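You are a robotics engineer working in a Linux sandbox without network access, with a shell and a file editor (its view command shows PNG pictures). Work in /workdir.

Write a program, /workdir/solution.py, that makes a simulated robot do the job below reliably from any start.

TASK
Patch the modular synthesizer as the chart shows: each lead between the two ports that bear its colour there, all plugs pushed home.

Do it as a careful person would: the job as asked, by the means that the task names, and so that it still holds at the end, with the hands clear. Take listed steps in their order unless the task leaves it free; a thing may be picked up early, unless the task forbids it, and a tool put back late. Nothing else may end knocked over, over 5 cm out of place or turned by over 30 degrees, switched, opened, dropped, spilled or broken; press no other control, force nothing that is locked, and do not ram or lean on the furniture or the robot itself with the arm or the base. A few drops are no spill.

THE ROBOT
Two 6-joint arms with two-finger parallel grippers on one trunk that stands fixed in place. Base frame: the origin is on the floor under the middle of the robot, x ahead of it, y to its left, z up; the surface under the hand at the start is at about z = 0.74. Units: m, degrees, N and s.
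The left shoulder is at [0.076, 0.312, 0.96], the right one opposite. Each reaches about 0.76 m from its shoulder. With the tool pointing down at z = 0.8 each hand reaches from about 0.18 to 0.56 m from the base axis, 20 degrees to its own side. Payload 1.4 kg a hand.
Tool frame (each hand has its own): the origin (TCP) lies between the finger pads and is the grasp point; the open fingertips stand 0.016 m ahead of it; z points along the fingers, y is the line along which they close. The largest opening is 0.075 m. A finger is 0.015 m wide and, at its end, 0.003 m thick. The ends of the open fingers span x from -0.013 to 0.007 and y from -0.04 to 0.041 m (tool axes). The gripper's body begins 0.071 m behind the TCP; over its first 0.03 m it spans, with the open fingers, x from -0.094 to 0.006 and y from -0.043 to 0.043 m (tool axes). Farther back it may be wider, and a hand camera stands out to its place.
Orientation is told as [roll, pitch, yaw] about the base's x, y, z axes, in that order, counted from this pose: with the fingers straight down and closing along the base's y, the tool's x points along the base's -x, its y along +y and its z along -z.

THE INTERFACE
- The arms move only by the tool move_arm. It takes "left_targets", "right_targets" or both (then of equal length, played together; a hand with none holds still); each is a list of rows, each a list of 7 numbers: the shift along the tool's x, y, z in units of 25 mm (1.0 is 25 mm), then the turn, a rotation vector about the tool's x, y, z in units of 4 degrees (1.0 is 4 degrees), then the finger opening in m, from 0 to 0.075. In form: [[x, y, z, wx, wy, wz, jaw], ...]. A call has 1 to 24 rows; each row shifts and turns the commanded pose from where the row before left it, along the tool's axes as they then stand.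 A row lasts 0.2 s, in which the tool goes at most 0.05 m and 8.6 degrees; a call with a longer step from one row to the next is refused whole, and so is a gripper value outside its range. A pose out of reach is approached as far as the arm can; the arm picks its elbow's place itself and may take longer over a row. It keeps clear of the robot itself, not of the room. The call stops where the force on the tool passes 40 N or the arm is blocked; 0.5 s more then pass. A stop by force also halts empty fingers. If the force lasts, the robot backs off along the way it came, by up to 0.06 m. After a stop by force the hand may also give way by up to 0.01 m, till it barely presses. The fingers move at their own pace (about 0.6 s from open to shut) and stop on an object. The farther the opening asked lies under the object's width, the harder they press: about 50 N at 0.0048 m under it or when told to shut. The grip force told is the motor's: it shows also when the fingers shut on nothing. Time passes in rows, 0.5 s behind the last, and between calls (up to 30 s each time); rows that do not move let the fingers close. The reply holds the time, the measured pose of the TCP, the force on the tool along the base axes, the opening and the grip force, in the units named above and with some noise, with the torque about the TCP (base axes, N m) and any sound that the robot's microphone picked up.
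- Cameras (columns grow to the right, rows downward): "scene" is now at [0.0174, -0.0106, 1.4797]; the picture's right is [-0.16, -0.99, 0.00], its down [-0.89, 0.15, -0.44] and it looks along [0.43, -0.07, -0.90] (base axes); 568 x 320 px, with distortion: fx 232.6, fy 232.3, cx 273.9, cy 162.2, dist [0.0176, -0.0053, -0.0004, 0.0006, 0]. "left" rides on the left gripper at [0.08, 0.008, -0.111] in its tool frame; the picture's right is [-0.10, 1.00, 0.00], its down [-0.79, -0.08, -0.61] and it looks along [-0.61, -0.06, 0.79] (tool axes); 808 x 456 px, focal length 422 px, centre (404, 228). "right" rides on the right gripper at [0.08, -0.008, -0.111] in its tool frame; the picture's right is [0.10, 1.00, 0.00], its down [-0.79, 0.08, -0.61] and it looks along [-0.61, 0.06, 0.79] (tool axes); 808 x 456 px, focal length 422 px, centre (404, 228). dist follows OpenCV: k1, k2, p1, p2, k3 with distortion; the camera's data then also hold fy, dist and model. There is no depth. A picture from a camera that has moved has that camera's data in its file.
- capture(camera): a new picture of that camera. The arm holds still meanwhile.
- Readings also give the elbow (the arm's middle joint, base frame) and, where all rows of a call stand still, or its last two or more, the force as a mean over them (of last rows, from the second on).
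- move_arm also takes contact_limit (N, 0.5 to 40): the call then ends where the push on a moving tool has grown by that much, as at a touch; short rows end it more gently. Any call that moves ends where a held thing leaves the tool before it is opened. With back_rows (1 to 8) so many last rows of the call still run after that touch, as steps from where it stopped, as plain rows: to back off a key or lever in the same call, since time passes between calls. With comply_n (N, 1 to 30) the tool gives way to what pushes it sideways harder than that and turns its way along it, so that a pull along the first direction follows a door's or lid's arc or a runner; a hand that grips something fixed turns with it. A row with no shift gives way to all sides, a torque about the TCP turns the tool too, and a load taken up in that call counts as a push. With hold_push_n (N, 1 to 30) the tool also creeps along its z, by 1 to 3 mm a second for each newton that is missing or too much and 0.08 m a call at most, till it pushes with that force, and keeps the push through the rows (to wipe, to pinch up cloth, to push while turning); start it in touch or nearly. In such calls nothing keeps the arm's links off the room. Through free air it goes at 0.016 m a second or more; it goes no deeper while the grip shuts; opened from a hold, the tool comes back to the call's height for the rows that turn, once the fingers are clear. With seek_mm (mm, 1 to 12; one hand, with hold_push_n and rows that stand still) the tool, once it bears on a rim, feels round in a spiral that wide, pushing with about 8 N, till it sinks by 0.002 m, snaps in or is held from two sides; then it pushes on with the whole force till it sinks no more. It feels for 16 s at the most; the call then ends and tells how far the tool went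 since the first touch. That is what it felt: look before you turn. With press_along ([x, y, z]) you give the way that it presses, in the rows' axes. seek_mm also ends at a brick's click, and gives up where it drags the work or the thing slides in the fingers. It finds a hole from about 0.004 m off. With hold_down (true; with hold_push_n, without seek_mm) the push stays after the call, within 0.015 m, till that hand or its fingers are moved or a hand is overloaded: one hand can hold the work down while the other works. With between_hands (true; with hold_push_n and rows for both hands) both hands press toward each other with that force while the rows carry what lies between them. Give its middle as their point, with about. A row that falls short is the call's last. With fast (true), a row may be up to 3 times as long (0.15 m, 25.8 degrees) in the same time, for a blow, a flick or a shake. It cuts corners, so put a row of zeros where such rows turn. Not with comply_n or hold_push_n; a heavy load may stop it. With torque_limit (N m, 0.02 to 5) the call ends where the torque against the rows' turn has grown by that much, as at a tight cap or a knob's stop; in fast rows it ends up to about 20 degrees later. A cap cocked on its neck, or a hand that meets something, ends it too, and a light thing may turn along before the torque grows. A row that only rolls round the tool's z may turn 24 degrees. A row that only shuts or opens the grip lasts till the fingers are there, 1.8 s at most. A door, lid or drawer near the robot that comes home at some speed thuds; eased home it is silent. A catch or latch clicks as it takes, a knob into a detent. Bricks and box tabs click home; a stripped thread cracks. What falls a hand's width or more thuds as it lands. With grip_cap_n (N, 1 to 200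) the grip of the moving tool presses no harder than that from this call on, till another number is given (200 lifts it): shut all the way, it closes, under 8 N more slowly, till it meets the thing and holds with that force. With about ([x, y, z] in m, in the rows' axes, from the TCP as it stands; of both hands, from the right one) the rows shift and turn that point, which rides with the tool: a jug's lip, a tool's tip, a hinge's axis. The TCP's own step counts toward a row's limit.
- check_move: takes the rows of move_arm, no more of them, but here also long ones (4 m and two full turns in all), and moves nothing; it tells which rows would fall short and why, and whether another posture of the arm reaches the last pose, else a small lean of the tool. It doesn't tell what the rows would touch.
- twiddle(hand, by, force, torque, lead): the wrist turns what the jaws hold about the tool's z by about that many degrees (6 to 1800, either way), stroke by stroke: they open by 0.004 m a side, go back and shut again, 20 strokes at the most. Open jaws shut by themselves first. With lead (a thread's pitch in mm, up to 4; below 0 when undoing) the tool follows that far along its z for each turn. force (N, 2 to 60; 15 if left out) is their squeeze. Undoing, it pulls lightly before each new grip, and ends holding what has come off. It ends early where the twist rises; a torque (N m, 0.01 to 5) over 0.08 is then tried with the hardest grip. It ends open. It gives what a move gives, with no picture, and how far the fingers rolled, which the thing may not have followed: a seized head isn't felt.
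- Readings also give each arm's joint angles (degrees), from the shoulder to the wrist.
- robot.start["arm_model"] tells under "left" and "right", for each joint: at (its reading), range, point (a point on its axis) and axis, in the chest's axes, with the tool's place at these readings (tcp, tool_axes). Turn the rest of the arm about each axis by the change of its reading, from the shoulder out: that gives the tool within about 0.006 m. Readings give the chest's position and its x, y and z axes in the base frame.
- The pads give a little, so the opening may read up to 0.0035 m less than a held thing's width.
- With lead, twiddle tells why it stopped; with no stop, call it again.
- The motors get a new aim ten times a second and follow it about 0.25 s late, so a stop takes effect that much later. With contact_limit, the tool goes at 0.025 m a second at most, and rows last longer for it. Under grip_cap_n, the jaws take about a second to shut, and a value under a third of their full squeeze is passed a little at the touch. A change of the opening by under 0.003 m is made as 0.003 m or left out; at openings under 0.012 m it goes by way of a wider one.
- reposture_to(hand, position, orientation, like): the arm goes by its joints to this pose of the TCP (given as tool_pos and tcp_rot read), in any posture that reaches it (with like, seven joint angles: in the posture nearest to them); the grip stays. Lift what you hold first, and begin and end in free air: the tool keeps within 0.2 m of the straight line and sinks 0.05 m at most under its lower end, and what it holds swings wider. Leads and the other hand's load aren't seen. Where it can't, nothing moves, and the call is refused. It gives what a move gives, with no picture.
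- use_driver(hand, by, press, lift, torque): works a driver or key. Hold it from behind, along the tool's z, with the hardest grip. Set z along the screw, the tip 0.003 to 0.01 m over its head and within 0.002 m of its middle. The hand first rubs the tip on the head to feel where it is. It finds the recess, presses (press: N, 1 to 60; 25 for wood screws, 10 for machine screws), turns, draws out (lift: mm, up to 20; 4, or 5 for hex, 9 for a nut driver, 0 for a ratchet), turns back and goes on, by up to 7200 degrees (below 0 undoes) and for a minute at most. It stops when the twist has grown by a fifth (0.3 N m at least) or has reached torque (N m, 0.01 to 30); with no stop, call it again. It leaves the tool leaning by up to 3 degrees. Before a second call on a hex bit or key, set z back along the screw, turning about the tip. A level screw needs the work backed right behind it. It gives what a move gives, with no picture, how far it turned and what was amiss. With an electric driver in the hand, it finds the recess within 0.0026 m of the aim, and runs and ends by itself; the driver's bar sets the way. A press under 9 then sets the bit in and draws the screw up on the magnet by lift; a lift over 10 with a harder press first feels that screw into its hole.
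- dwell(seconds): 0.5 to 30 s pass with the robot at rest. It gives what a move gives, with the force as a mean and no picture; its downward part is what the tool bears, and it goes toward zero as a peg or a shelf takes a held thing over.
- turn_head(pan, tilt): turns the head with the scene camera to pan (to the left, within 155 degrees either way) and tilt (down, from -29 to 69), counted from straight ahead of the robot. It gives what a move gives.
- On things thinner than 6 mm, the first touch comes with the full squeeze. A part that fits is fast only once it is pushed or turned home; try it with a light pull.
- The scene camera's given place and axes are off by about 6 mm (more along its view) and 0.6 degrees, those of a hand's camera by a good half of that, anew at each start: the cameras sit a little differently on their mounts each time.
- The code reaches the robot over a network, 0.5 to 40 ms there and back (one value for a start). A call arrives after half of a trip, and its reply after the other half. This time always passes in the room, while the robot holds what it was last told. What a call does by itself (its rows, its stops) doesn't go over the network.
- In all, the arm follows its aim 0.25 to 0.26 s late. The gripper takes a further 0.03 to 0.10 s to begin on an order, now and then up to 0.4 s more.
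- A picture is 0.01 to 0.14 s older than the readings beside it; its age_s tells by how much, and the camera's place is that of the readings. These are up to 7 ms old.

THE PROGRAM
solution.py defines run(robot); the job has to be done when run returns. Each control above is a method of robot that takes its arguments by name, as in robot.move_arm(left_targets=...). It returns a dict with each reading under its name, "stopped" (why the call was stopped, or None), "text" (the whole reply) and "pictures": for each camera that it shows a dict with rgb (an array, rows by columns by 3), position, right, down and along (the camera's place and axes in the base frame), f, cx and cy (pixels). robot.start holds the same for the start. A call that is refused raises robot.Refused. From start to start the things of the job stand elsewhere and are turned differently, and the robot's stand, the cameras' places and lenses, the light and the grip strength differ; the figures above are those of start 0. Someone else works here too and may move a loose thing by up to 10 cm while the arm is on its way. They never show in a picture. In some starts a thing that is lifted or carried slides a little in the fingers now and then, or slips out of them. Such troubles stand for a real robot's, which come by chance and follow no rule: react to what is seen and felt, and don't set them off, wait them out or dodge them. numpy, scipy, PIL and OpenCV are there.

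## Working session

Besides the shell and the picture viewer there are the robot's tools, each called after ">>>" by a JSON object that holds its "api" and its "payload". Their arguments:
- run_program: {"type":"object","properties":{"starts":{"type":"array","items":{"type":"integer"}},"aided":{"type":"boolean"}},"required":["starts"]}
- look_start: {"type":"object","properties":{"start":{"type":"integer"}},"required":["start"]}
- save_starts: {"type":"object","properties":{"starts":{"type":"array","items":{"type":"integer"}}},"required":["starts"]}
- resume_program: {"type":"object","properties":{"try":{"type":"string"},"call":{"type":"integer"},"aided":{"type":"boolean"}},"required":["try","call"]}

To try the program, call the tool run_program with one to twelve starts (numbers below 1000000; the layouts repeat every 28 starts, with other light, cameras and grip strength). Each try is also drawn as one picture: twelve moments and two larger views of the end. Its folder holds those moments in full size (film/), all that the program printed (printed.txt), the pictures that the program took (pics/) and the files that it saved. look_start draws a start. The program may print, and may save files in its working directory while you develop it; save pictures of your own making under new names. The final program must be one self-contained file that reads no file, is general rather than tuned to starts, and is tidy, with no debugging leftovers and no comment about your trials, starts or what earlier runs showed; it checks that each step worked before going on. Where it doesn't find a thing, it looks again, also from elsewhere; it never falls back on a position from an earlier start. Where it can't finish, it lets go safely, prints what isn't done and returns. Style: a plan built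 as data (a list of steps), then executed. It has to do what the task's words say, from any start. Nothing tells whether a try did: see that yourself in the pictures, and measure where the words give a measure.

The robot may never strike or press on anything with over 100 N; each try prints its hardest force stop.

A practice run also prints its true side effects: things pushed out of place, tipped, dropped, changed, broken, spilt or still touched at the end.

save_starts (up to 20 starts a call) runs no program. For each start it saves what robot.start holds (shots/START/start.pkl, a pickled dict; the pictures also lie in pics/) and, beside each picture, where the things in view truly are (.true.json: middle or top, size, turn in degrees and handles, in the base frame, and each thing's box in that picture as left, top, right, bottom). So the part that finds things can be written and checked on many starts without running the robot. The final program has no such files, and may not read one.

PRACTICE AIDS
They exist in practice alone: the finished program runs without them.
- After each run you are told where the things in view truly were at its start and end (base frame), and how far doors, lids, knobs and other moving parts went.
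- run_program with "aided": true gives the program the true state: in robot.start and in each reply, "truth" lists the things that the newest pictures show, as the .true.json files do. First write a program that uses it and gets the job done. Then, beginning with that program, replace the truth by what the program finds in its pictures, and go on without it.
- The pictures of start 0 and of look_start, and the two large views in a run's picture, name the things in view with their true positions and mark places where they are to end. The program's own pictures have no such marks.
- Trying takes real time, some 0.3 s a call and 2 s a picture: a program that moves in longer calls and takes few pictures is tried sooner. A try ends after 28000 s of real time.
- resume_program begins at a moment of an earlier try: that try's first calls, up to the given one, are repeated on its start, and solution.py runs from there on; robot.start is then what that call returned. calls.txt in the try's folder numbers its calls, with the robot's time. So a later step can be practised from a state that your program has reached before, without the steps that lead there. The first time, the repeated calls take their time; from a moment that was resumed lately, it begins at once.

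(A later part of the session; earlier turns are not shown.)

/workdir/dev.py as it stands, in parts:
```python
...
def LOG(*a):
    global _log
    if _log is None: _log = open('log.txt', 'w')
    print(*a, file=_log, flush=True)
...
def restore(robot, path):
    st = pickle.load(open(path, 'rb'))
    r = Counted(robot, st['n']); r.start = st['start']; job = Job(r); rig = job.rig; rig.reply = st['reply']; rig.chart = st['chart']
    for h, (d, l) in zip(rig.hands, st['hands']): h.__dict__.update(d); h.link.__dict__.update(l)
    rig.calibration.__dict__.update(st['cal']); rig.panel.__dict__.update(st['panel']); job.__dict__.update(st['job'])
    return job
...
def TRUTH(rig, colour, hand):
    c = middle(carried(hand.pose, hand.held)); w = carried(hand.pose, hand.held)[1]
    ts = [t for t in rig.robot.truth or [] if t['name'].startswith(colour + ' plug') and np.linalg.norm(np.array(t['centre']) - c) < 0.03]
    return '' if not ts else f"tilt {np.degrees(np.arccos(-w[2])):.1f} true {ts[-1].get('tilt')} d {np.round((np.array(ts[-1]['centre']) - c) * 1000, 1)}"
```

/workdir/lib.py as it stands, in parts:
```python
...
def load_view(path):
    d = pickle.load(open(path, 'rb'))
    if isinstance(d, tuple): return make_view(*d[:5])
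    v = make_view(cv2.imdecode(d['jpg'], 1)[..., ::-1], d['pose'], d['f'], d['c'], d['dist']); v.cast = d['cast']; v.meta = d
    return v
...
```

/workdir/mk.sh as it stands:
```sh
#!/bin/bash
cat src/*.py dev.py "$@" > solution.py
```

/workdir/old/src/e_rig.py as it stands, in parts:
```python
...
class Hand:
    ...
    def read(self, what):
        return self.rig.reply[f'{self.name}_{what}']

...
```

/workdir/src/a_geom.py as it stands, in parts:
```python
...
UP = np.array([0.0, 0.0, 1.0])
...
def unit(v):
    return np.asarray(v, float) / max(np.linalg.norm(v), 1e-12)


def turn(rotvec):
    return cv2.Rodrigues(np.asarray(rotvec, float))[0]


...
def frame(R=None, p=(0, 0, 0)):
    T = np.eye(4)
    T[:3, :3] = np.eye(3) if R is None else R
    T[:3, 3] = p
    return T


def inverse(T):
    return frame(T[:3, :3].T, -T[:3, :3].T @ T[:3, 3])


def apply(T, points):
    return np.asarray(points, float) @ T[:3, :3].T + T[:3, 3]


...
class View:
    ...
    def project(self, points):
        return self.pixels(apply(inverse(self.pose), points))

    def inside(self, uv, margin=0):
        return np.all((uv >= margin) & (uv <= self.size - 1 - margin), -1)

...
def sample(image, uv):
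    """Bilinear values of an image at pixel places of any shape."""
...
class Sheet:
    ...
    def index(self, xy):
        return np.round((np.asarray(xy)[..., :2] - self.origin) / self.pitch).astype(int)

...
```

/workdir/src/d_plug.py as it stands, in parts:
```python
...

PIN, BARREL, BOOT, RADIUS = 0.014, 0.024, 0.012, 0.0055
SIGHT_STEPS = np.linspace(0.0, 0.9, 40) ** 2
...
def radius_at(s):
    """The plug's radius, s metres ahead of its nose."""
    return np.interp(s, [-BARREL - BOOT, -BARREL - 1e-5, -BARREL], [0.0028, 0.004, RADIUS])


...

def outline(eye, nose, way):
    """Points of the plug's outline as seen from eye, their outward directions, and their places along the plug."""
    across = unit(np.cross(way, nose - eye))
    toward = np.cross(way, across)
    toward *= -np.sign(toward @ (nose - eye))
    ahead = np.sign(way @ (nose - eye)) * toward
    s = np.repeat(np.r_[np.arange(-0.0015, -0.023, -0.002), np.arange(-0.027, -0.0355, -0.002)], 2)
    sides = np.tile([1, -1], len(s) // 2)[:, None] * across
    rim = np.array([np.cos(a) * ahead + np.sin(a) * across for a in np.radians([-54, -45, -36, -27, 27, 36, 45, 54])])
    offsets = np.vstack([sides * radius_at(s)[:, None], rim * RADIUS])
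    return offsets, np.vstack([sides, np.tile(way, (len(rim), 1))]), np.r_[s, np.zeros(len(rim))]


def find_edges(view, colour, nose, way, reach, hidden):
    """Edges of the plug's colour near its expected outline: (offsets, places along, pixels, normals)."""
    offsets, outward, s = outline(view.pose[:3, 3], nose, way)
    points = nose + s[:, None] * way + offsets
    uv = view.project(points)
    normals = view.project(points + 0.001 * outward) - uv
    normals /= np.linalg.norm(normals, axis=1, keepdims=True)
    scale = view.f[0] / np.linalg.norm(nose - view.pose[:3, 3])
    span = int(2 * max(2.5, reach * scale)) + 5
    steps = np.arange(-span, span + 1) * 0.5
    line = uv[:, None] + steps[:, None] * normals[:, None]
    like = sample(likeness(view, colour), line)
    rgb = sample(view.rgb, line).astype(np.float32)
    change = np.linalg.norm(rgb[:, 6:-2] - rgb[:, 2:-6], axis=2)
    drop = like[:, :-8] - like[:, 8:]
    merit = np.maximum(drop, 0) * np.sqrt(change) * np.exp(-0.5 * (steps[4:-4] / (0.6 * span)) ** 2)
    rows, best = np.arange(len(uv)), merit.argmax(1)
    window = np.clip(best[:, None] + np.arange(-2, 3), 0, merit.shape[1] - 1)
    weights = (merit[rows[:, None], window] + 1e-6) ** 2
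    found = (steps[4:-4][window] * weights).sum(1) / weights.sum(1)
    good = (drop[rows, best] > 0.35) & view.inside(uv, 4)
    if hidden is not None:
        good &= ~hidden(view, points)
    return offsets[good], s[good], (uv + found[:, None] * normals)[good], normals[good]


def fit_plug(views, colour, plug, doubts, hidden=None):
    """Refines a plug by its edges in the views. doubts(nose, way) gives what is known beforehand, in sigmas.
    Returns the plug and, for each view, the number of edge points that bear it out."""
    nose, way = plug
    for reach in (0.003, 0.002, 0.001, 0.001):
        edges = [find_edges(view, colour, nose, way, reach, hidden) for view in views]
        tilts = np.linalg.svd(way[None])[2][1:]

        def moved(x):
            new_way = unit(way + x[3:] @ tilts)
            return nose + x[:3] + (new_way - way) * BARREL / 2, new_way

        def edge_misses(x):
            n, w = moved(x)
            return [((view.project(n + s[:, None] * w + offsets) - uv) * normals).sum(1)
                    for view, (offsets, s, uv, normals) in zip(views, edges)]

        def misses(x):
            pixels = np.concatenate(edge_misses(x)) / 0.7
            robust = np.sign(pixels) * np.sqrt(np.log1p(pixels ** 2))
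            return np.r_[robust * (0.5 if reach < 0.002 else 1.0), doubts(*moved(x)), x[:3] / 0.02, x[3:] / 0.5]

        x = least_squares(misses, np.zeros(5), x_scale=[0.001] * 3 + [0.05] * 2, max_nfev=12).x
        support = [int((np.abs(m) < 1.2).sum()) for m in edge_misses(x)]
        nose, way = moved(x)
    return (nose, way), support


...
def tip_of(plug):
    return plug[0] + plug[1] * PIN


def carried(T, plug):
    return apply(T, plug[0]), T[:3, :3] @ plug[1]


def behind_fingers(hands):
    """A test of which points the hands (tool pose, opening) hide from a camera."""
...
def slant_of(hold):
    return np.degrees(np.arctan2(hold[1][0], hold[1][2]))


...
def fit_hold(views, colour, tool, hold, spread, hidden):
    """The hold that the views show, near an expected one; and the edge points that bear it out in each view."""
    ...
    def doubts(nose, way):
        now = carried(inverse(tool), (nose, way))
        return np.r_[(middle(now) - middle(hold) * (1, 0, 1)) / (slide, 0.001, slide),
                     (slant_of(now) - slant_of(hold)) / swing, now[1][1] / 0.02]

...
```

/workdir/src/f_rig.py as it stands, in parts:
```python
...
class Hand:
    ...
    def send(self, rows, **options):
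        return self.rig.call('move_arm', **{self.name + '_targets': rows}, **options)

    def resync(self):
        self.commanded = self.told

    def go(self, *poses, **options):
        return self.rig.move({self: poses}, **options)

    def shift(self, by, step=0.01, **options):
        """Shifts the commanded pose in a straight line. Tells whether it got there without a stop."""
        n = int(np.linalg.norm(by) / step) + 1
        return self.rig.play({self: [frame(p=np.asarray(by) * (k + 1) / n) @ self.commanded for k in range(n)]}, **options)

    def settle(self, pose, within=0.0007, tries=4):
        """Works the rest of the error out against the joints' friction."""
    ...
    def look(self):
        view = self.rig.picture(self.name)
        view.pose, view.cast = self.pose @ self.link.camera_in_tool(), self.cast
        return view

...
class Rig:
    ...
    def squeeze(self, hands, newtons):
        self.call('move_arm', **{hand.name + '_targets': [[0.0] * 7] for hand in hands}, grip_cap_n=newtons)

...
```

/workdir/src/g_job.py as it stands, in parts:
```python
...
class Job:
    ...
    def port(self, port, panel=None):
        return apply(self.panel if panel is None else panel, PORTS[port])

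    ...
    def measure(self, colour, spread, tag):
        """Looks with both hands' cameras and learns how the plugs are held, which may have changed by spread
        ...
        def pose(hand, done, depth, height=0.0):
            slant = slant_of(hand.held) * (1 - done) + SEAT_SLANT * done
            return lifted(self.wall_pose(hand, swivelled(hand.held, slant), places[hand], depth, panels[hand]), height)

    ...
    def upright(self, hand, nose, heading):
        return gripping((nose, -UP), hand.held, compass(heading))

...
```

View /workdir/view/a.png

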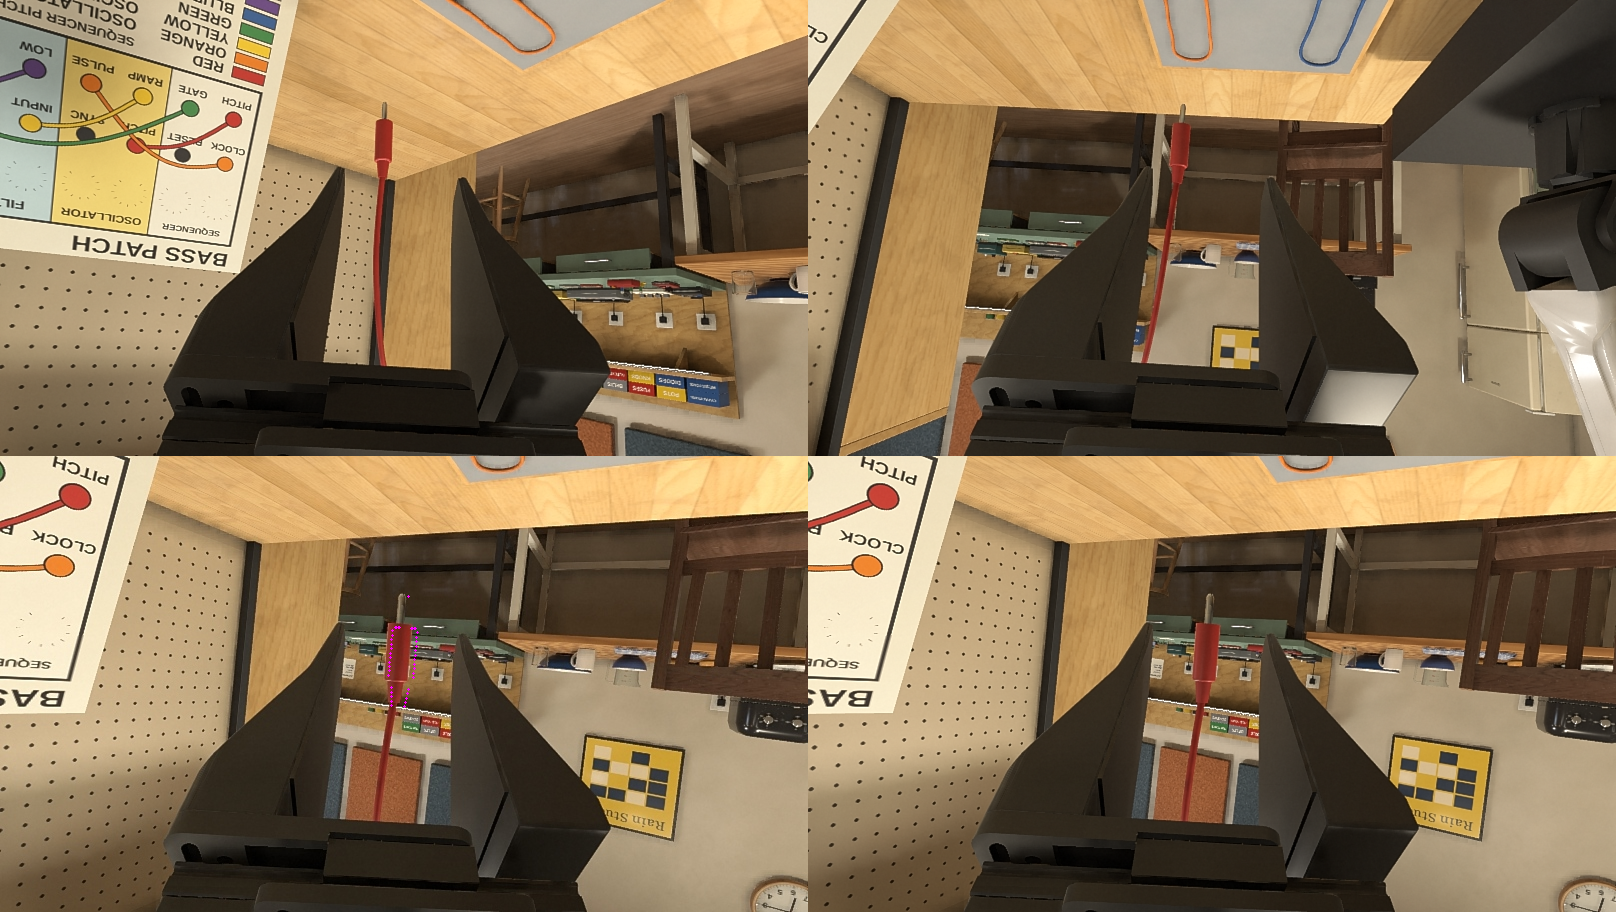

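```bash
cd /workdir && cat > x3.py <<'E'

def run(robot):
    job = self = restore(robot, '/workdir/runs/030_start0/ck_65_over.pkl'); rig = job.rig
    colour = 'red'; hand = job.hands[0]; port = (0, 0)
    for variant, err in (('loosen', 0), ('loosen', 8), ('loosen', -8), ('hard', 8), ('wiggle', 8), ('wiggle', -8), ('hard', -8)):
        LOG('=====', variant, err)
        spot = self.port(port, self.measure(colour, (0.002, 6), 'seat')[hand])
        goal = self.upright(hand, spot + UP * (PIN + 0.005), -35)
        tip = frame(p=tip_of(hand.held))
        goal = goal @ tip @ frame(turn((0, np.radians(err), 0))) @ inverse(tip)
        hand.go(goal); hand.settle(goal, 0.001, 3)
        def height(): return carried(hand.pose, hand.held)[0][2] - spot[2]
        hand.shift(-UP * (height() + 0.002), 0.002, contact_limit=8)
        LOG('   nose', round(height() * 1000, 1)); hand.look(); LOG(TRUTH(rig, colour, hand))
        down = [float(v) for v in -UP @ hand.pose[:3, :3]]
        if variant == 'loosen':
            rig.squeeze([hand], 3); hand.look(); LOG(TRUTH(rig, colour, hand)); rig.squeeze([hand], 200)
            reply = hand.send([[0.0] * 7] * 10, hold_push_n=20, press_along=down)
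        elif variant == 'hard':
            reply = hand.send([[0.0] * 7] * 10, hold_push_n=30, press_along=down)
        else:
            rows = [[0.0] * 7] * 4 + [[0, 0, 0, 0, w, 0, 0] for w in (.5, .5, .5, -.5, -.5, -.5, -.5, -.5, -.5, .5, .5, .5)]
            reply = hand.send(rows, hold_push_n=20, press_along=down, about=[float(v) for v in hand.held[0]])
        hand.resync()
        LOG('   nose', round(height() * 1000, 1), 'snap' in reply['text']); hand.look(); LOG(TRUTH(rig, colour, hand))
        hand.shift(UP * 0.03, 0.003, contact_limit=40)
        hand.go(self.upright(hand, spot + UP * (PIN + 0.012), -35))
E
./mk.sh x3.py
```

```text
(no output)
```

>>> {"api": "resume_program", "payload": {"try": "030_start0", "call": 13, "aided": true}}

```text
start 0: the program crashed; ended at 20 s after 2 calls; force stops 0; side effects: none; picture: runs/031_start0/film.png
truly, at the start (base frame, m): red patch lead middle [0.325, 0.353, 0.751]; red plug middle [0.306, 0.256, 0.754], turned 31.0 degrees; red plug middle [0.344, 0.256, 0.754], turned 89.0 degrees; orange patch lead middle [0.398, 0.353, 0.751]; orange plug middle [0.378, 0.256, 0.754], turned 38.0 degrees; orange plug middle [0.416, 0.256, 0.754], turned 161.0 degrees; yellow patch lead middle [0.36, -0.352, 0.751]; yellow plug middle [0.34, -0.256, 0.754], turned 92.0 degrees; yellow plug middle [0.378, -0.256, 0.754], turned 144.0 degrees; green patch lead middle [0.43, -0.352, 0.751]; green plug middle [0.41, -0.255, 0.754], turned 165.0 degrees; green plug middle [0.448, -0.255, 0.754], turned 21.0 degrees; blue patch lead middle [0.254, 0.353, 0.751]; blue plug middle [0.234, 0.256, 0.754], turned 37.0 degrees; blue plug middle [0.272, 0.256, 0.754], turned 50.0 degrees; purple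 patch lead middle [0.22, -0.353, 0.751]
truly, at the end (base frame, m): red patch lead middle [0.325, 0.353, 0.751]; red plug middle [0.306, 0.256, 0.754], turned 31.0 degrees; red plug middle [0.344, 0.256, 0.754], turned 89.0 degrees; orange patch lead middle [0.398, 0.353, 0.751]; orange plug middle [0.378, 0.256, 0.754], turned 38.0 degrees; orange plug middle [0.416, 0.256, 0.754], turned 161.0 degrees; yellow patch lead middle [0.36, -0.352, 0.751]; yellow plug middle [0.34, -0.256, 0.754], turned 92.0 degrees; yellow plug middle [0.378, -0.256, 0.754], turned 144.0 degrees; green patch lead middle [0.43, -0.352, 0.751]; green plug middle [0.41, -0.255, 0.754], turned 165.0 degrees; green plug middle [0.448, -0.255, 0.754], turned 21.0 degrees; blue patch lead middle [0.254, 0.353, 0.751]; blue plug middle [0.234, 0.256, 0.754], turned 37.0 degrees; blue plug middle [0.272, 0.256, 0.754], turned 50.0 degrees; purple patch lead middle [0.22, -0.353, 0.751]
Traceback (most recent call last):
  File "solution.py", line 1386, in run
    spot = self.port(port, self.measure(colour, (0.002, 6), 'seat')[hand])
                           ~~~~~~~~~~~~^^^^^^^^^^^^^^^^^^^^^^^^^^^^
  File "solution.py", line 1221, in measure
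    raise Trouble('the panel is not to be seen')
<run_path>.Trouble: the panel is not to be seen
```

```bash
cd /workdir && head -3 runs/030_start0/calls.txt; sed -n 60,68p runs/030_start0/calls.txt; ls runs | tail -2
```

```text
1 3.2 s move_arm
2 3.2 s capture
3 8.0 s move_arm
60 89.3 s move_arm
61 90.6 s move_arm
62 92.0 s move_arm
63 92.0 s capture
64 92.0 s capture
65 95.0 s move_arm
66 95.1 s capture
67 95.1 s capture
68 96.8 s move_arm
030_start0
031_start0
```

>>> {"api": "resume_program", "payload": {"try": "030_start0", "call": 65, "aided": true}}

```text
start 0: the program ran to its end; ended at 186 s after 82 calls; force stops 0; side effects: red patch a is still touched; red patch b is still touched; red patch is still touched; picture: runs/032_start0/film.png
truly, at the start (base frame, m): red patch lead middle [0.325, 0.353, 0.751]; red plug middle [0.306, 0.256, 0.754], turned 31.0 degrees; red plug middle [0.344, 0.256, 0.754], turned 89.0 degrees; orange patch lead middle [0.398, 0.353, 0.751]; orange plug middle [0.378, 0.256, 0.754], turned 38.0 degrees; orange plug middle [0.416, 0.256, 0.754], turned 161.0 degrees; yellow patch lead middle [0.36, -0.352, 0.751]; yellow plug middle [0.34, -0.256, 0.754], turned 92.0 degrees; yellow plug middle [0.378, -0.256, 0.754], turned 144.0 degrees; green patch lead middle [0.43, -0.352, 0.751]; green plug middle [0.41, -0.255, 0.754], turned 165.0 degrees; green plug middle [0.448, -0.255, 0.754], turned 21.0 degrees; blue patch lead middle [0.254, 0.353, 0.751]; blue plug middle [0.234, 0.256, 0.754], turned 37.0 degrees; blue plug middle [0.272, 0.256, 0.754], turned 50.0 degrees; purple patch lead middle [0.22, -0.353, 0.751]
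truly, at the end (base frame, m): red patch lead middle [0.393, 0.06, 0.879]; red plug middle [0.349, -0.023, 0.862], turned 131.0 degrees; red plug middle [0.34, 0.139, 0.819], turned 129.0 degrees; orange patch lead middle [0.398, 0.353, 0.751]; orange plug middle [0.378, 0.256, 0.755], turned 119.0 degrees; orange plug middle [0.416, 0.256, 0.754], turned 160.0 degrees; yellow patch lead middle [0.36, -0.352, 0.751]; yellow plug middle [0.34, -0.256, 0.754], turned 92.0 degrees; yellow plug middle [0.378, -0.256, 0.754], turned 144.0 degrees; green patch lead middle [0.43, -0.352, 0.751]; green plug middle [0.41, -0.255, 0.754], turned 165.0 degrees; green plug middle [0.448, -0.255, 0.754], turned 21.0 degrees; blue patch lead middle [0.254, 0.353, 0.751]; blue plug middle [0.234, 0.256, 0.754], turned 38.0 degrees; blue plug middle [0.272, 0.256, 0.754], turned 64.0 degrees; purple patch lead middle [0.22, -0.353, 0.751]
```

```bash
cd /workdir && grep -v 'capture\|panel\|settle\|arrived\|hold right' runs/032_start0/log.txt | grep -v ' L [123] .*0 *$' | cut -c1-150 | sed 's/move_arm//; s/stopped in row.*/STOP/'
```

```text
===== loosen 0
   hold left [-3.1 -0.  27. ] 10.6 -0.001 [12, 17] tilt 0.6 true 3 d [ 7.6 -3.4 -1. ]
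#68  t=97.7  L 1 [0.3303, 0.1341, 0.8346] F[-0.9, 0.3, 1.3] w0.0096/49.2  
#69  t=100.2 {'contact_limit': 8} L 11 [0.3311, 0.1333, 0.8228] F[0.6, -0.4, 2.4] w0.0096/49.9 STOP
   nose 6.5
tilt 0.4 true 4 d [ 8.4 -3.6 -0.3]
#71  t=101.4 {'grip_cap_n': 3} L 1 [0.3312, 0.1335, 0.8228] F[-0.6, -0.5, 2.7] w0.0105/6.1  
tilt 0.4 true 4 d [ 8.3 -3.8 -0.3]
#73  t=102.2 {'grip_cap_n': 200} L 1 [0.3311, 0.1334, 0.8228] F[-0.5, -0.3, 2.9] w0.0096/50.2  
#74  t=104.7 {'hold_push_n': 20} L 10 [0.3307, 0.134, 0.8196] F[-2.1, 0.3, 20.8] w0.0096/49.7  
   nose 3.3 False
tilt 0.5 true 4 d [ 7.8 -4.3  0.9]
#76  t=107.5 {'contact_limit': 40} L 11 [0.3308, 0.1333, 0.8418] F[-1.0, -0.1, -2.0] w0.0096/50.2  
===== loosen 8
   hold left [-3.2 -0.2 27.3] 10.3 -0.002 [12, 17] tilt 0.1 true 4 d [ 8.7 -2.9 -0.7]
#80  t=110.6  L 2 [0.3341, 0.13, 0.8272] F[-4.2, 2.9, -0.8] w0.0096/50.1  
#81  t=111.3  L 1 [0.333, 0.1306, 0.8327] F[-0.2, -0.1, -1.4] w0.0096/49.7  
#82  t=112.1  L 1 [0.3352, 0.1295, 0.8348] F[-1.8, 2.0, -0.9] w0.0096/49.8  
#83  t=112.8  L 1 [0.334, 0.1308, 0.8339] F[1.8, -1.5, -0.6] w0.0096/49.7  
#84  t=114.9 {'contact_limit': 8} L 11 [0.3346, 0.1296, 0.826] F[1.6, 0.3, 1.7] w0.0096/50.2 STOP
   nose 10.8
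tilt 8.1 true 12 d [ 8.5 -2.7 -0.2]
#86  t=115.7 {'grip_cap_n': 3} L 1 [0.3347, 0.13, 0.8259] F[0.5, 0.6, 1.8] w0.0104/6.4  
tilt 8.1 true 12 d [ 8.4 -3.1 -0.1]
#88  t=117.0 {'grip_cap_n': 200} L 1 [0.3346, 0.1297, 0.8259] F[-2.1, 1.7, 2.2] w0.0096/49.7  
#89  t=119.5 {'hold_push_n': 20} L 10 [0.3341, 0.1303, 0.8222] F[1.2, -1.0, 21.7] w0.0096/50.1  
   nose 7.1 False
tilt 8.3 true 12 d [ 9.  -3.5  1.5]
#91  t=122.3 {'contact_limit': 40} L 11 [0.3346, 0.1298, 0.843] F[-0.4, 1.1, -2.4] w0.0096/49.9  
#92  t=123.2  L 2 [0.3309, 0.1347, 0.8343] F[2.7, -1.9, -0.5] w0.0096/50.3  
===== loosen -8
   hold left [-3.3 -0.3 27.4] 9.9 -0.005 [12, 14] tilt 0.3 true 4 d [ 8.3 -3.6 -1.4]
#95  t=125.6  L 2 [0.3253, 0.138, 0.8357] F[3.3, -1.8, -1.1] w0.0096/49.9  
#96  t=127.9 {'contact_limit': 8} L 11 [0.3269, 0.1359, 0.8255] F[2.1, -1.1, -3.8] w0.0096/50.2 STOP
   nose 8.0
tilt 8.7 true 4 d [ 8.6 -2.8 -1. ]
#98  t=129.2 {'grip_cap_n': 3} L 1 [0.3269, 0.1363, 0.8257] F[1.3, -2.2, -0.2] w0.0104/6.6  
tilt 8.6 true 4 d [ 8.7 -3.1 -1.2]
#101  t=132.9 {'hold_push_n': 20} L 10 [0.327, 0.1368, 0.821] F[-4.9, 2.5, 20.6] w0.0096/50.2  
   nose 3.6 False
tilt 8.3 true 4 d [ 8.7 -3.6  1.4]
#103  t=135.7 {'contact_limit': 40} L 11 [0.3261, 0.1365, 0.844] F[0.3, -0.6, -1.7] w0.0096/50.2  
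#104  t=136.6  L 2 [0.3294, 0.1337, 0.8374] F[-2.5, 2.0, -0.5] w0.0096/50.4  
===== hard 8
   hold left [-3.2 -0.2 27.2] 9.7 -0.003 [12, 16] tilt 0.5 true 4 d [ 9.8 -2.7 -0.8]
#107  t=138.9  L 2 [0.3323, 0.1288, 0.8285] F[-2.2, 1.9, 0.1] w0.0096/49.9  
#108  t=139.7  L 1 [0.3335, 0.1292, 0.8327] F[-0.5, 1.5, -1.8] w0.0096/50.2  
#109  t=140.4  L 1 [0.3336, 0.1298, 0.8333] F[-0.6, 0.2, -2.1] w0.0096/49.9  
#110  t=142.8 {'contact_limit': 8} L 11 [0.3347, 0.1298, 0.8256] F[-0.5, 0.0, 1.2] w0.0096/49.9 STOP
   nose 10.5
tilt 7.5 true 12 d [ 8.7 -3.2 -1. ]
#112  t=145.3 {'hold_push_n': 30} L 10 [0.3316, 0.1318, 0.8189] F[0.4, -1.1, 28.0] w0.0096/50.0  
   nose 4.1 False
tilt 8.8 true 12 d [12.  -5.3  4.5]
#114  t=148.1 {'contact_limit': 40} L 11 [0.3335, 0.1302, 0.8363] F[0.3, -0.1, -1.5] w0.0096/50.1  
#115  t=149.0  L 2 [0.3306, 0.132, 0.8309] F[2.3, -1.9, -0.4] w0.0096/49.7  
===== wiggle 8
   hold left [-3.3 -0.4 27.5] 7.9 -0.009 [10, 13] tilt 2.2 true 4 d [ 8.9 -3.2 -1.1]
#118  t=150.9  L 2 [0.336, 0.13, 0.8352] F[-3.5, 1.4, -0.4] w0.0096/49.9  
#119  t=151.6  L 1 [0.3354, 0.1295, 0.8344] F[1.1, -0.3, 0.2] w0.0096/50.3  
#120  t=153.7 {'contact_limit': 8} L 11 [0.3352, 0.1287, 0.8266] F[-0.6, 1.2, 1.1] w0.0096/50.1 STOP
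   nose 10.9
tilt 7.4 true 13 d [ 9.9 -2.3 -0.9]
#122  t=157.5 {'hold_push_n': 20, 'about': [-0.003313635340788046, -0.00043321682567531994, 0.027500454769637694]} L 16 [0.3337, 0.13, 0.8213]
   nose 5.8 False
tilt 7.9 true 11 d [10.5 -2.7  1.3]
#124  t=160.2 {'contact_limit': 40} L 11 [0.3368, 0.1296, 0.8426] F[2.1, -0.4, -2.4] w0.0096/50.0  
#125  t=161.2  L 2 [0.3311, 0.1335, 0.8363] F[2.9, -0.8, 0.2] w0.0096/49.9  
===== wiggle -8
   hold left [-4.3 -0.3 27.4] 5.6 -0.004 [12, 16] tilt 2.0 true 2 d [ 8.5 -2.8 -0.9]
#128  t=163.0  L 1 [0.3324, 0.1375, 0.8297] F[1.3, -0.9, -0.2] w0.0096/50.4  
#129  t=163.7  L 1 [0.3321, 0.1377, 0.834] F[-0.2, -1.0, -2.3] w0.0096/49.5  
#130  t=164.5  L 1 [0.3319, 0.1377, 0.8359] F[-0.8, -1.5, -1.2] w0.0096/50.4  
#131  t=166.8 {'contact_limit': 8} L 11 [0.3327, 0.1372, 0.8241] F[1.7, -2.7, -4.1] w0.0096/50.2 STOP
   nose 7.2
tilt 8.5 true 4 d [ 9.  -3.5 -1.2]
#133  t=170.6 {'hold_push_n': 20, 'about': [-0.00430634799695051, -0.000303027444066406, 0.027413275595418174]} L 16 [0.3343, 0.1347, 0.8152] 
   nose -1.6 True
tilt 9.4 true 4 d [ 9.2 -2.8  0.7]
#135  t=173.4 {'contact_limit': 40} L 11 [0.3323, 0.1371, 0.8389] F[0.5, 0.9, -1.6] w0.0096/49.0  ['heard: pop']
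#136  t=174.3  L 2 [0.3342, 0.1376, 0.8373] F[-0.7, 1.7, -0.4] w0.0096/50.2  
===== hard -8
   hold left [-2.3 -0.1 26.6] 9.6 -0.004 [11, 13] tilt 4.8 true 14 d [10.3 -2.8 -0.9]
#140  t=177.2  L 1 [0.3322, 0.137, 0.8342] F[-2.1, 0.9, 0.0] w0.0096/49.9  
#141  t=177.9  L 1 [0.3313, 0.1369, 0.8346] F[-0.3, 1.4, -0.6] w0.0096/49.6  
#142  t=179.5 {'contact_limit': 8} L 11 [0.3301, 0.1369, 0.8306] F[-0.2, 0.3, 1.7] w0.0096/50.5 STOP
   nose 14.2
tilt 6.7 true 3 d [10.3 -2.8 -0.8]
#144  t=182.1 {'hold_push_n': 30} L 10 [0.3313, 0.1362, 0.8241] F[-4.5, 2.5, 28.1] w0.0096/50.2  
   nose 7.8 False
tilt 6.7 true 9 d [11.  -4.3  5.7]
#146  t=184.8 {'contact_limit': 40} L 11 [0.3306, 0.1359, 0.8456] F[-0.4, 0.2, -2.0] w0.0096/50.0  
#147  t=185.6  L 1 [0.3343, 0.133, 0.8344] F[-2.0, 2.0, -1.0] w0.0096/49.8  
```

```bash
cd /workdir && cat > t3.py <<'E'
from lib import *
def pair(run,n,tag):
    return [load_view(f'runs/{run}/v{n:04d}_{tag}{p}.pkl') for p in ('','+')]
def tools_of(vs): return [v.pose@inverse(v.meta['cams'][k]) for k,v in enumerate(vs)]
def pic(v,plug,colour,hidden,S=7,W=100):
    c=np.round(v.project(plug[0])).astype(int); x,y=c[0]-W//2+15,c[1]-W//2+10
    im=cv2.resize(np.pad(v.rgb,((99,99),(99,99),(0,0)))[y+99:y+99+W,x+99:x+99+W-30],None,fx=S,fy=S,interpolation=cv2.INTER_CUBIC)
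    P=lambda uv:tuple(np.round((uv-(x,y)+.5)*S-.5).astype(int).tolist())
    off,_,s=outline(v.pose[:3,3],*plug)
    for uv in v.project(np.vstack([plug[0]+s[:,None]*plug[1]+off,tip_of(plug)])): cv2.circle(im,P(uv),2,(255,0,255),-1)
    for uv in find_edges(v,colour,*plug,0.001,hidden)[2]: cv2.circle(im,P(uv),2,(0,255,0),-1)
    return im[...,::-1]
if __name__=='__main__':
  ims=[]
  for run,n,tag in (('032_start0',67,'seat_red_left'),('030_start0',64,'after_red_left')):
    vs=pair(run,n,tag); T=tools_of(vs); hid=behind_fingers([(T[k],vs[0].meta['tools'][k][1]) for k in (0,1)])
    ims+=[pic(v,v.meta['plugs'][0],'red',hid,6) for v in vs]
  cv2.imwrite('view/a.png',np.hstack(ims))
E
python3 t3.py
```

```text
(no output)
```

View /workdir/view/a.png

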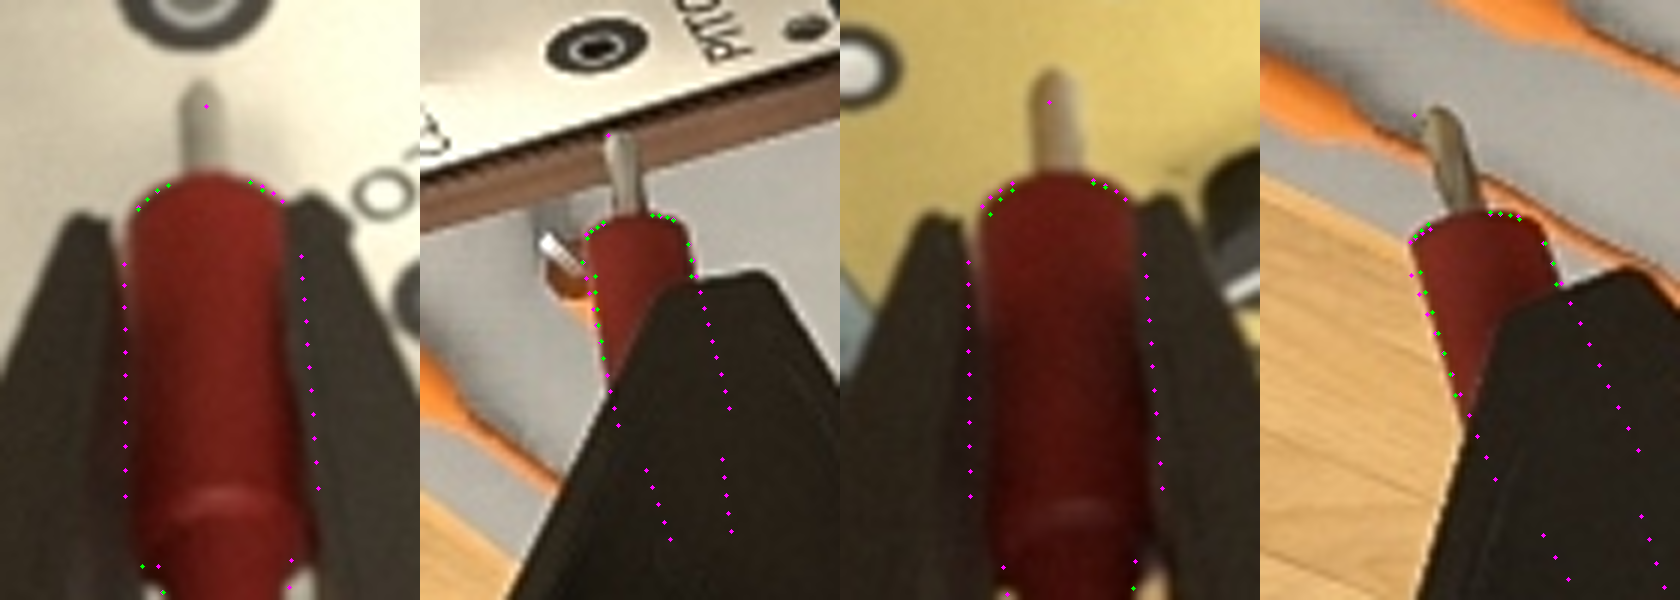

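```bash
cd /workdir && python3 - <<'E'
p='src/d_plug.py'; s=open(p).read()
s=s.replace("PIN, BARREL, BOOT, RADIUS = 0.014, 0.024, 0.012, 0.0055","PIN, BARREL, BOOT, RADIUS, PIN_RADIUS = 0.014, 0.024, 0.012, 0.0055, 0.00175")
a=s.index("def outline("); b=s.index("def find_edges(")
s=s[:a]+'''def outline(eye, nose, way):
    """Points of the plug's outline as seen from eye: offsets from the axis, outward directions, places along the plug."""
    across = unit(np.cross(way, nose - eye))
    ahead = unit(np.cross(way, across) * (np.cross(way, across) @ (nose - eye))) * -np.sign(way @ (nose - eye))
    s = np.repeat(np.r_[np.arange(-0.0015, -0.023, -0.002), np.arange(-0.027, -0.0355, -0.002)], 2)
    sides = np.tile([1, -1], len(s) // 2)[:, None] * across
    rim, shoulder = (np.array([np.cos(a) * ahead + np.sin(a) * across for a in np.radians(angles)])
                     for angles in ((-54, -45, -36, -27, 27, 36, 45, 54), (-118, -122, 118, 122)))
    offsets = np.vstack([sides * radius_at(s)[:, None], rim * RADIUS, shoulder * RADIUS])
    return offsets, np.vstack([sides, [way] * 8, [-way] * 4]), np.r_[s, [0] * 8, [-BARREL] * 4]


def find_pin(view, nose, way, reach):
    """The pixel of the middle of the pin's round end, by its edges of whatever colour; or None."""
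    sight = nose - view.pose[:3, 3]
    slope = np.linalg.norm(np.cross(way, unit(sight)))
    base, end = view.project([nose, nose + way * (PIN - PIN_RADIUS)])
    if slope < 0.55 or not view.inside(end, 8):
        return None
    scale = view.f[0] / apply(inverse(view.pose), nose + way * PIN / 2)[2]
    along = unit(end - base)
    across = np.array([-along[1], along[0]])
    shown = np.linspace(0.15 + RADIUS / PIN * np.sqrt(1 - slope ** 2) / slope, 1, 6)
    angles = np.radians([90] * 6 + [-90] * 6 + [-55, -25, 0, 25, 55])
    shares = np.r_[shown, shown, [1] * 5]
    normals = np.cos(angles)[:, None] * along + np.sin(angles)[:, None] * across
    steps = np.mgrid[-1:1:21j, -1:1:21j].reshape(2, -1).T
    shifts = steps @ np.array([along * 0.7, across]) * reach * scale
    points = (base + shares[:, None] * (end - base) + normals * PIN_RADIUS * scale
              + (0.35 + 0.65 * shares[:, None]) * shifts[:, None])
    inner, outer = (np.log(sample(view.rgb, points + k * normals).astype(np.float32) + 15) for k in (-0.9, 0.9))
    change = np.linalg.norm(outer - inner, axis=2)
    scores = (change / (change + 0.2)).mean(1) - 0.03 * (steps ** 2).sum(1)
    return end + shifts[scores.argmax()] if scores.max() > 0.36 else None


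'''+s[b:]
s=s.replace('''        tilts = np.linalg.svd(way[None])[2][1:]
''','''        pins = [(view, find_pin(view, nose, way, reach + 0.001)) for view in views if reach < 0.003]
        pins = [(view, uv) for view, uv in pins if uv is not None]
        tilts = np.linalg.svd(way[None])[2][1:]
''')
s=s.replace('''            pixels = np.concatenate(edge_misses(x)) / 0.7
            robust = np.sign(pixels) * np.sqrt(np.log1p(pixels ** 2))
            return np.r_[robust * (0.5 if reach < 0.002 else 1.0), doubts(*moved(x)), x[:3] / 0.02, x[3:] / 0.5]
''','''            n, w = moved(x)
            ends = [view.project(n + w * (PIN - PIN_RADIUS)) - uv for view, uv in pins]
            return np.r_[0.6 * tempered(np.concatenate(edge_misses(x)) / 0.7), 2.5 * tempered(np.ravel(ends) / 1.5),
                         doubts(n, w), x[:3] / 0.02, x[3:] / 0.5]
''')
s=s.replace('''def fit_plug(''','''def tempered(misses):
    """Misses as they count in a fit: large ones count little more than small ones."""
    return np.sign(misses) * np.sqrt(np.log1p(misses ** 2))


def fit_plug(''')
open(p,'w').write(s)
s=open('t3.py').read()
s=s.replace("    return im[...,::-1]","    pin=find_pin(v,*plug,0.002)\n    if pin is not None: cv2.circle(im,P(pin),3,(0,255,255),1)\n    return im[...,::-1]")
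s=s[:s.index("  ims=[]")]+'''  ims=[]
  for run,n,tag,true in (('032_start0',67,'seat_red_left',14.5),('030_start0',64,'after_red_left',17),('030_start0',64,'after_red_right',20),('030_start0',56,'before_red_left',56.5),('030_start0',56,'before_red_right',57),('030_start0',77,'seat_red_right',20),('030_start0',80,'seat_red_right',20),('030_start0',67,'seat_red_left',17)):
    vs=pair(run,n,tag); T=tools_of(vs); hid=behind_fingers([(T[k],vs[0].meta['tools'][k][1]) for k in (0,1)]); k=int('right' in tag)
    h0=carried(inverse(T[k]),vs[0].meta['plugs'][0])
    h,sup=fit_hold(vs,'red',T[k],h0,(0.002,8),hid); print(tag,h0[0]*1000,round(slant_of(h0),1),'->',h[0]*1000,round(slant_of(h),1),true,sup)
    ims+=[pic(v,carried(T[k],h),'red',hid,3) for v in vs]
  cv2.imwrite('view/a.png',np.vstack([np.hstack(ims[:8]),np.hstack(ims[8:])]))
'''
open('t3.py','w').write(s)
E
python3 t3.py
```

```text
seat_red_left [-3.079 -0.008 27.004] 10.6 -> [-2.845 -0.218 27.012] 12.9 14.5 [9, 17]
after_red_left [-3.009 -0.529 27.266] 11.4 -> [-2.343 -0.139 27.314] 15.2 17 [5, 16]
after_red_right [-6.282 -0.235 30.695] 20.3 -> [-6.361 -0.736 30.932] 19.6 20 [21, 2]
before_red_left [ 6.982  0.01  20.432] 56.4 -> [ 6.976 -0.061 20.497] 56.2 56.5 [11, 16]
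before_red_right [ 4.965 -0.107 22.97 ] 57.1 -> [ 4.941  0.035 23.017] 56.9 57 [22, 10]
seat_red_right [-7.269  0.133 31.912] 18.7 -> [-6.547 -0.696 31.208] 20.5 20 [14, 4]
seat_red_right [-5.756 -0.798 30.025] 22.5 -> [-6.29  -0.717 30.023] 21.0 20 [18, 4]
seat_red_left [-2.802  0.224 27.253] 12.5 -> [-2.501 -0.122 27.092] 15.7 17 [10, 18]
```

View /workdir/view/a.png

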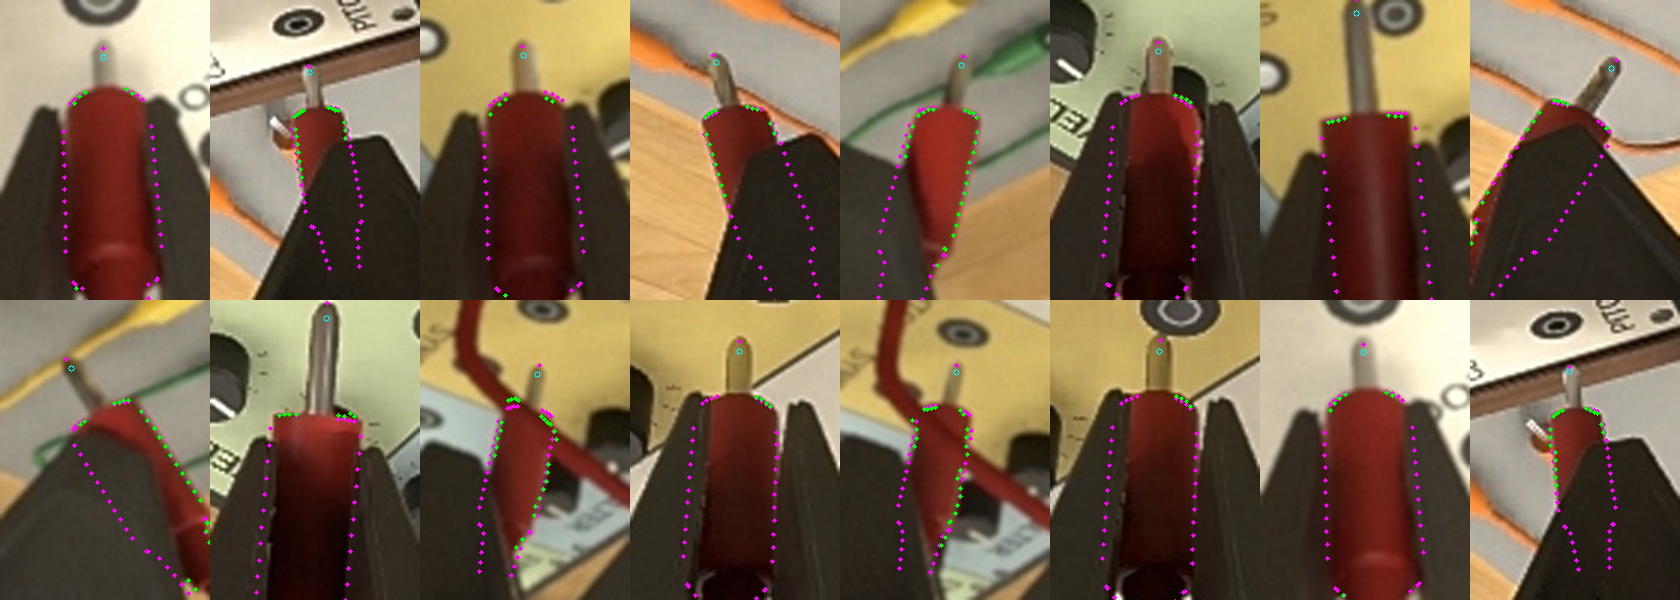

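```bash
cd /workdir && python3 - <<'E'
import json,glob,pickle,numpy as np
P=pickle.load(open('panels.pkl','rb'))
for s in range(0,28):
    pts={}
    for f in glob.glob(f'shots/{s}/pics/*.true.json'):
        d=json.load(open(f)); d=d if isinstance(d,list) else d.get('things',d)
        for t in d:
            if 'plug' in t['name']: pts[tuple(np.round(t['centre'],3))]=t['name'].split()[0]
    a=np.array(list(pts)); L=a[a[:,1]>0]; R=a[a[:,1]<0]
    print(s,P[s][:2,3].round(2),'L',len(L),L.min(0)[:2],L.max(0)[:2],'R',len(R),R.min(0)[:2],R.max(0)[:2])
E
```

```text
0 [ 0.33 -0.  ] L 6 [0.234 0.256] [0.416 0.256] R 4 [ 0.34  -0.256] [ 0.448 -0.255]
1 [ 0.37 -0.06] L 6 [0.273 0.209] [0.453 0.234] R 4 [ 0.374 -0.344] [ 0.482 -0.343]
2 [ 0.34 -0.04] L 6 [0.275 0.235] [0.453 0.273] R 4 [ 0.382 -0.367] [ 0.489 -0.354]
3 [ 0.36 -0.06] L 6 [0.287 0.236] [0.466 0.269] R 4 [ 0.382 -0.311] [ 0.49 -0.31]
4 [ 0.34 -0.05] L 6 [0.284 0.2  ] [0.456 0.259] R 4 [ 0.375 -0.362] [ 0.482 -0.353]
5 [ 0.33 -0.06] L 6 [0.278 0.251] [0.459 0.265] R 4 [ 0.374 -0.318] [ 0.482 -0.311]
6 [ 0.33 -0.05] L 6 [0.283 0.221] [0.459 0.269] R 4 [ 0.363 -0.335] [ 0.471 -0.328]
7 [ 0.35 -0.06] L 6 [0.277 0.212] [0.456 0.248] R 4 [ 0.362 -0.336] [ 0.467 -0.313]
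8 [ 0.35 -0.06] L 6 [0.274 0.246] [0.456 0.254] R 4 [ 0.368 -0.32 ] [ 0.476 -0.316]
9 [ 0.37 -0.05] L 6 [0.275 0.23 ] [0.456 0.246] R 4 [ 0.389 -0.319] [ 0.497 -0.313]
10 [ 0.35 -0.05] L 6 [0.286 0.222] [0.464 0.259] R 4 [ 0.372 -0.342] [ 0.48  -0.335]
11 [ 0.33 -0.04] L 6 [0.283 0.222] [0.464 0.241] R 4 [ 0.377 -0.333] [ 0.485 -0.321]
12 [ 0.35 -0.05] L 6 [0.283 0.22 ] [0.465 0.226] R 4 [ 0.362 -0.314] [ 0.47  -0.307]
13 [ 0.33 -0.05] L 6 [0.281 0.2  ] [0.461 0.229] R 4 [ 0.367 -0.341] [ 0.474 -0.33 ]
14 [ 0.36 -0.06] L 6 [0.282 0.207] [0.453 0.269] R 4 [ 0.379 -0.321] [ 0.487 -0.313]
15 [ 0.27 -0.  ] L 6 [0.224 0.258] [0.406 0.258] R 4 [ 0.33  -0.272] [ 0.438 -0.265]
16 [ 0.35 -0.11] L 6 [0.28 0.17] [0.462 0.183] R 4 [ 0.363 -0.405] [ 0.471 -0.396]
17 [ 0.29 -0.  ] L 6 [0.224 0.258] [0.406 0.258] R 4 [ 0.322 -0.276] [ 0.43  -0.268]
18 [ 0.36 -0.04] L 6 [0.273 0.215] [0.454 0.23 ] R 4 [ 0.386 -0.344] [ 0.494 -0.341]
19 [ 0.34 -0.05] L 6 [0.287 0.197] [0.467 0.227] R 4 [ 0.371 -0.341] [ 0.479 -0.332]
20 [ 0.31 -0.05] L 6 [0.286 0.227] [0.468 0.242] R 4 [ 0.373 -0.34 ] [ 0.481 -0.337]
21 [ 0.35 -0.11] L 6 [0.285 0.146] [0.467 0.154] R 4 [ 0.385 -0.37 ] [ 0.493 -0.368]
22 [ 0.32 -0.04] L 6 [0.287 0.215] [0.467 0.24 ] R 4 [ 0.39  -0.355] [ 0.498 -0.355]
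23 [ 0.35 -0.04] L 6 [0.272 0.22 ] [0.454 0.232] R 4 [ 0.38  -0.317] [ 0.488 -0.315]
24 [ 0.36 -0.04] L 6 [0.277 0.207] [0.451 0.261] R 4 [ 0.391 -0.324] [ 0.499 -0.316]
25 [ 0.34 -0.05] L 6 [0.274 0.208] [0.456 0.208] R 4 [ 0.367 -0.349] [ 0.475 -0.342]
26 [ 0.36 -0.04] L 6 [0.274 0.208] [0.456 0.208] R 4 [ 0.383 -0.322] [ 0.491 -0.316]
27 [ 0.37 -0.05] L 6 [0.283 0.24 ] [0.465 0.247] R 4 [ 0.376 -0.305] [ 0.484 -0.301]
```

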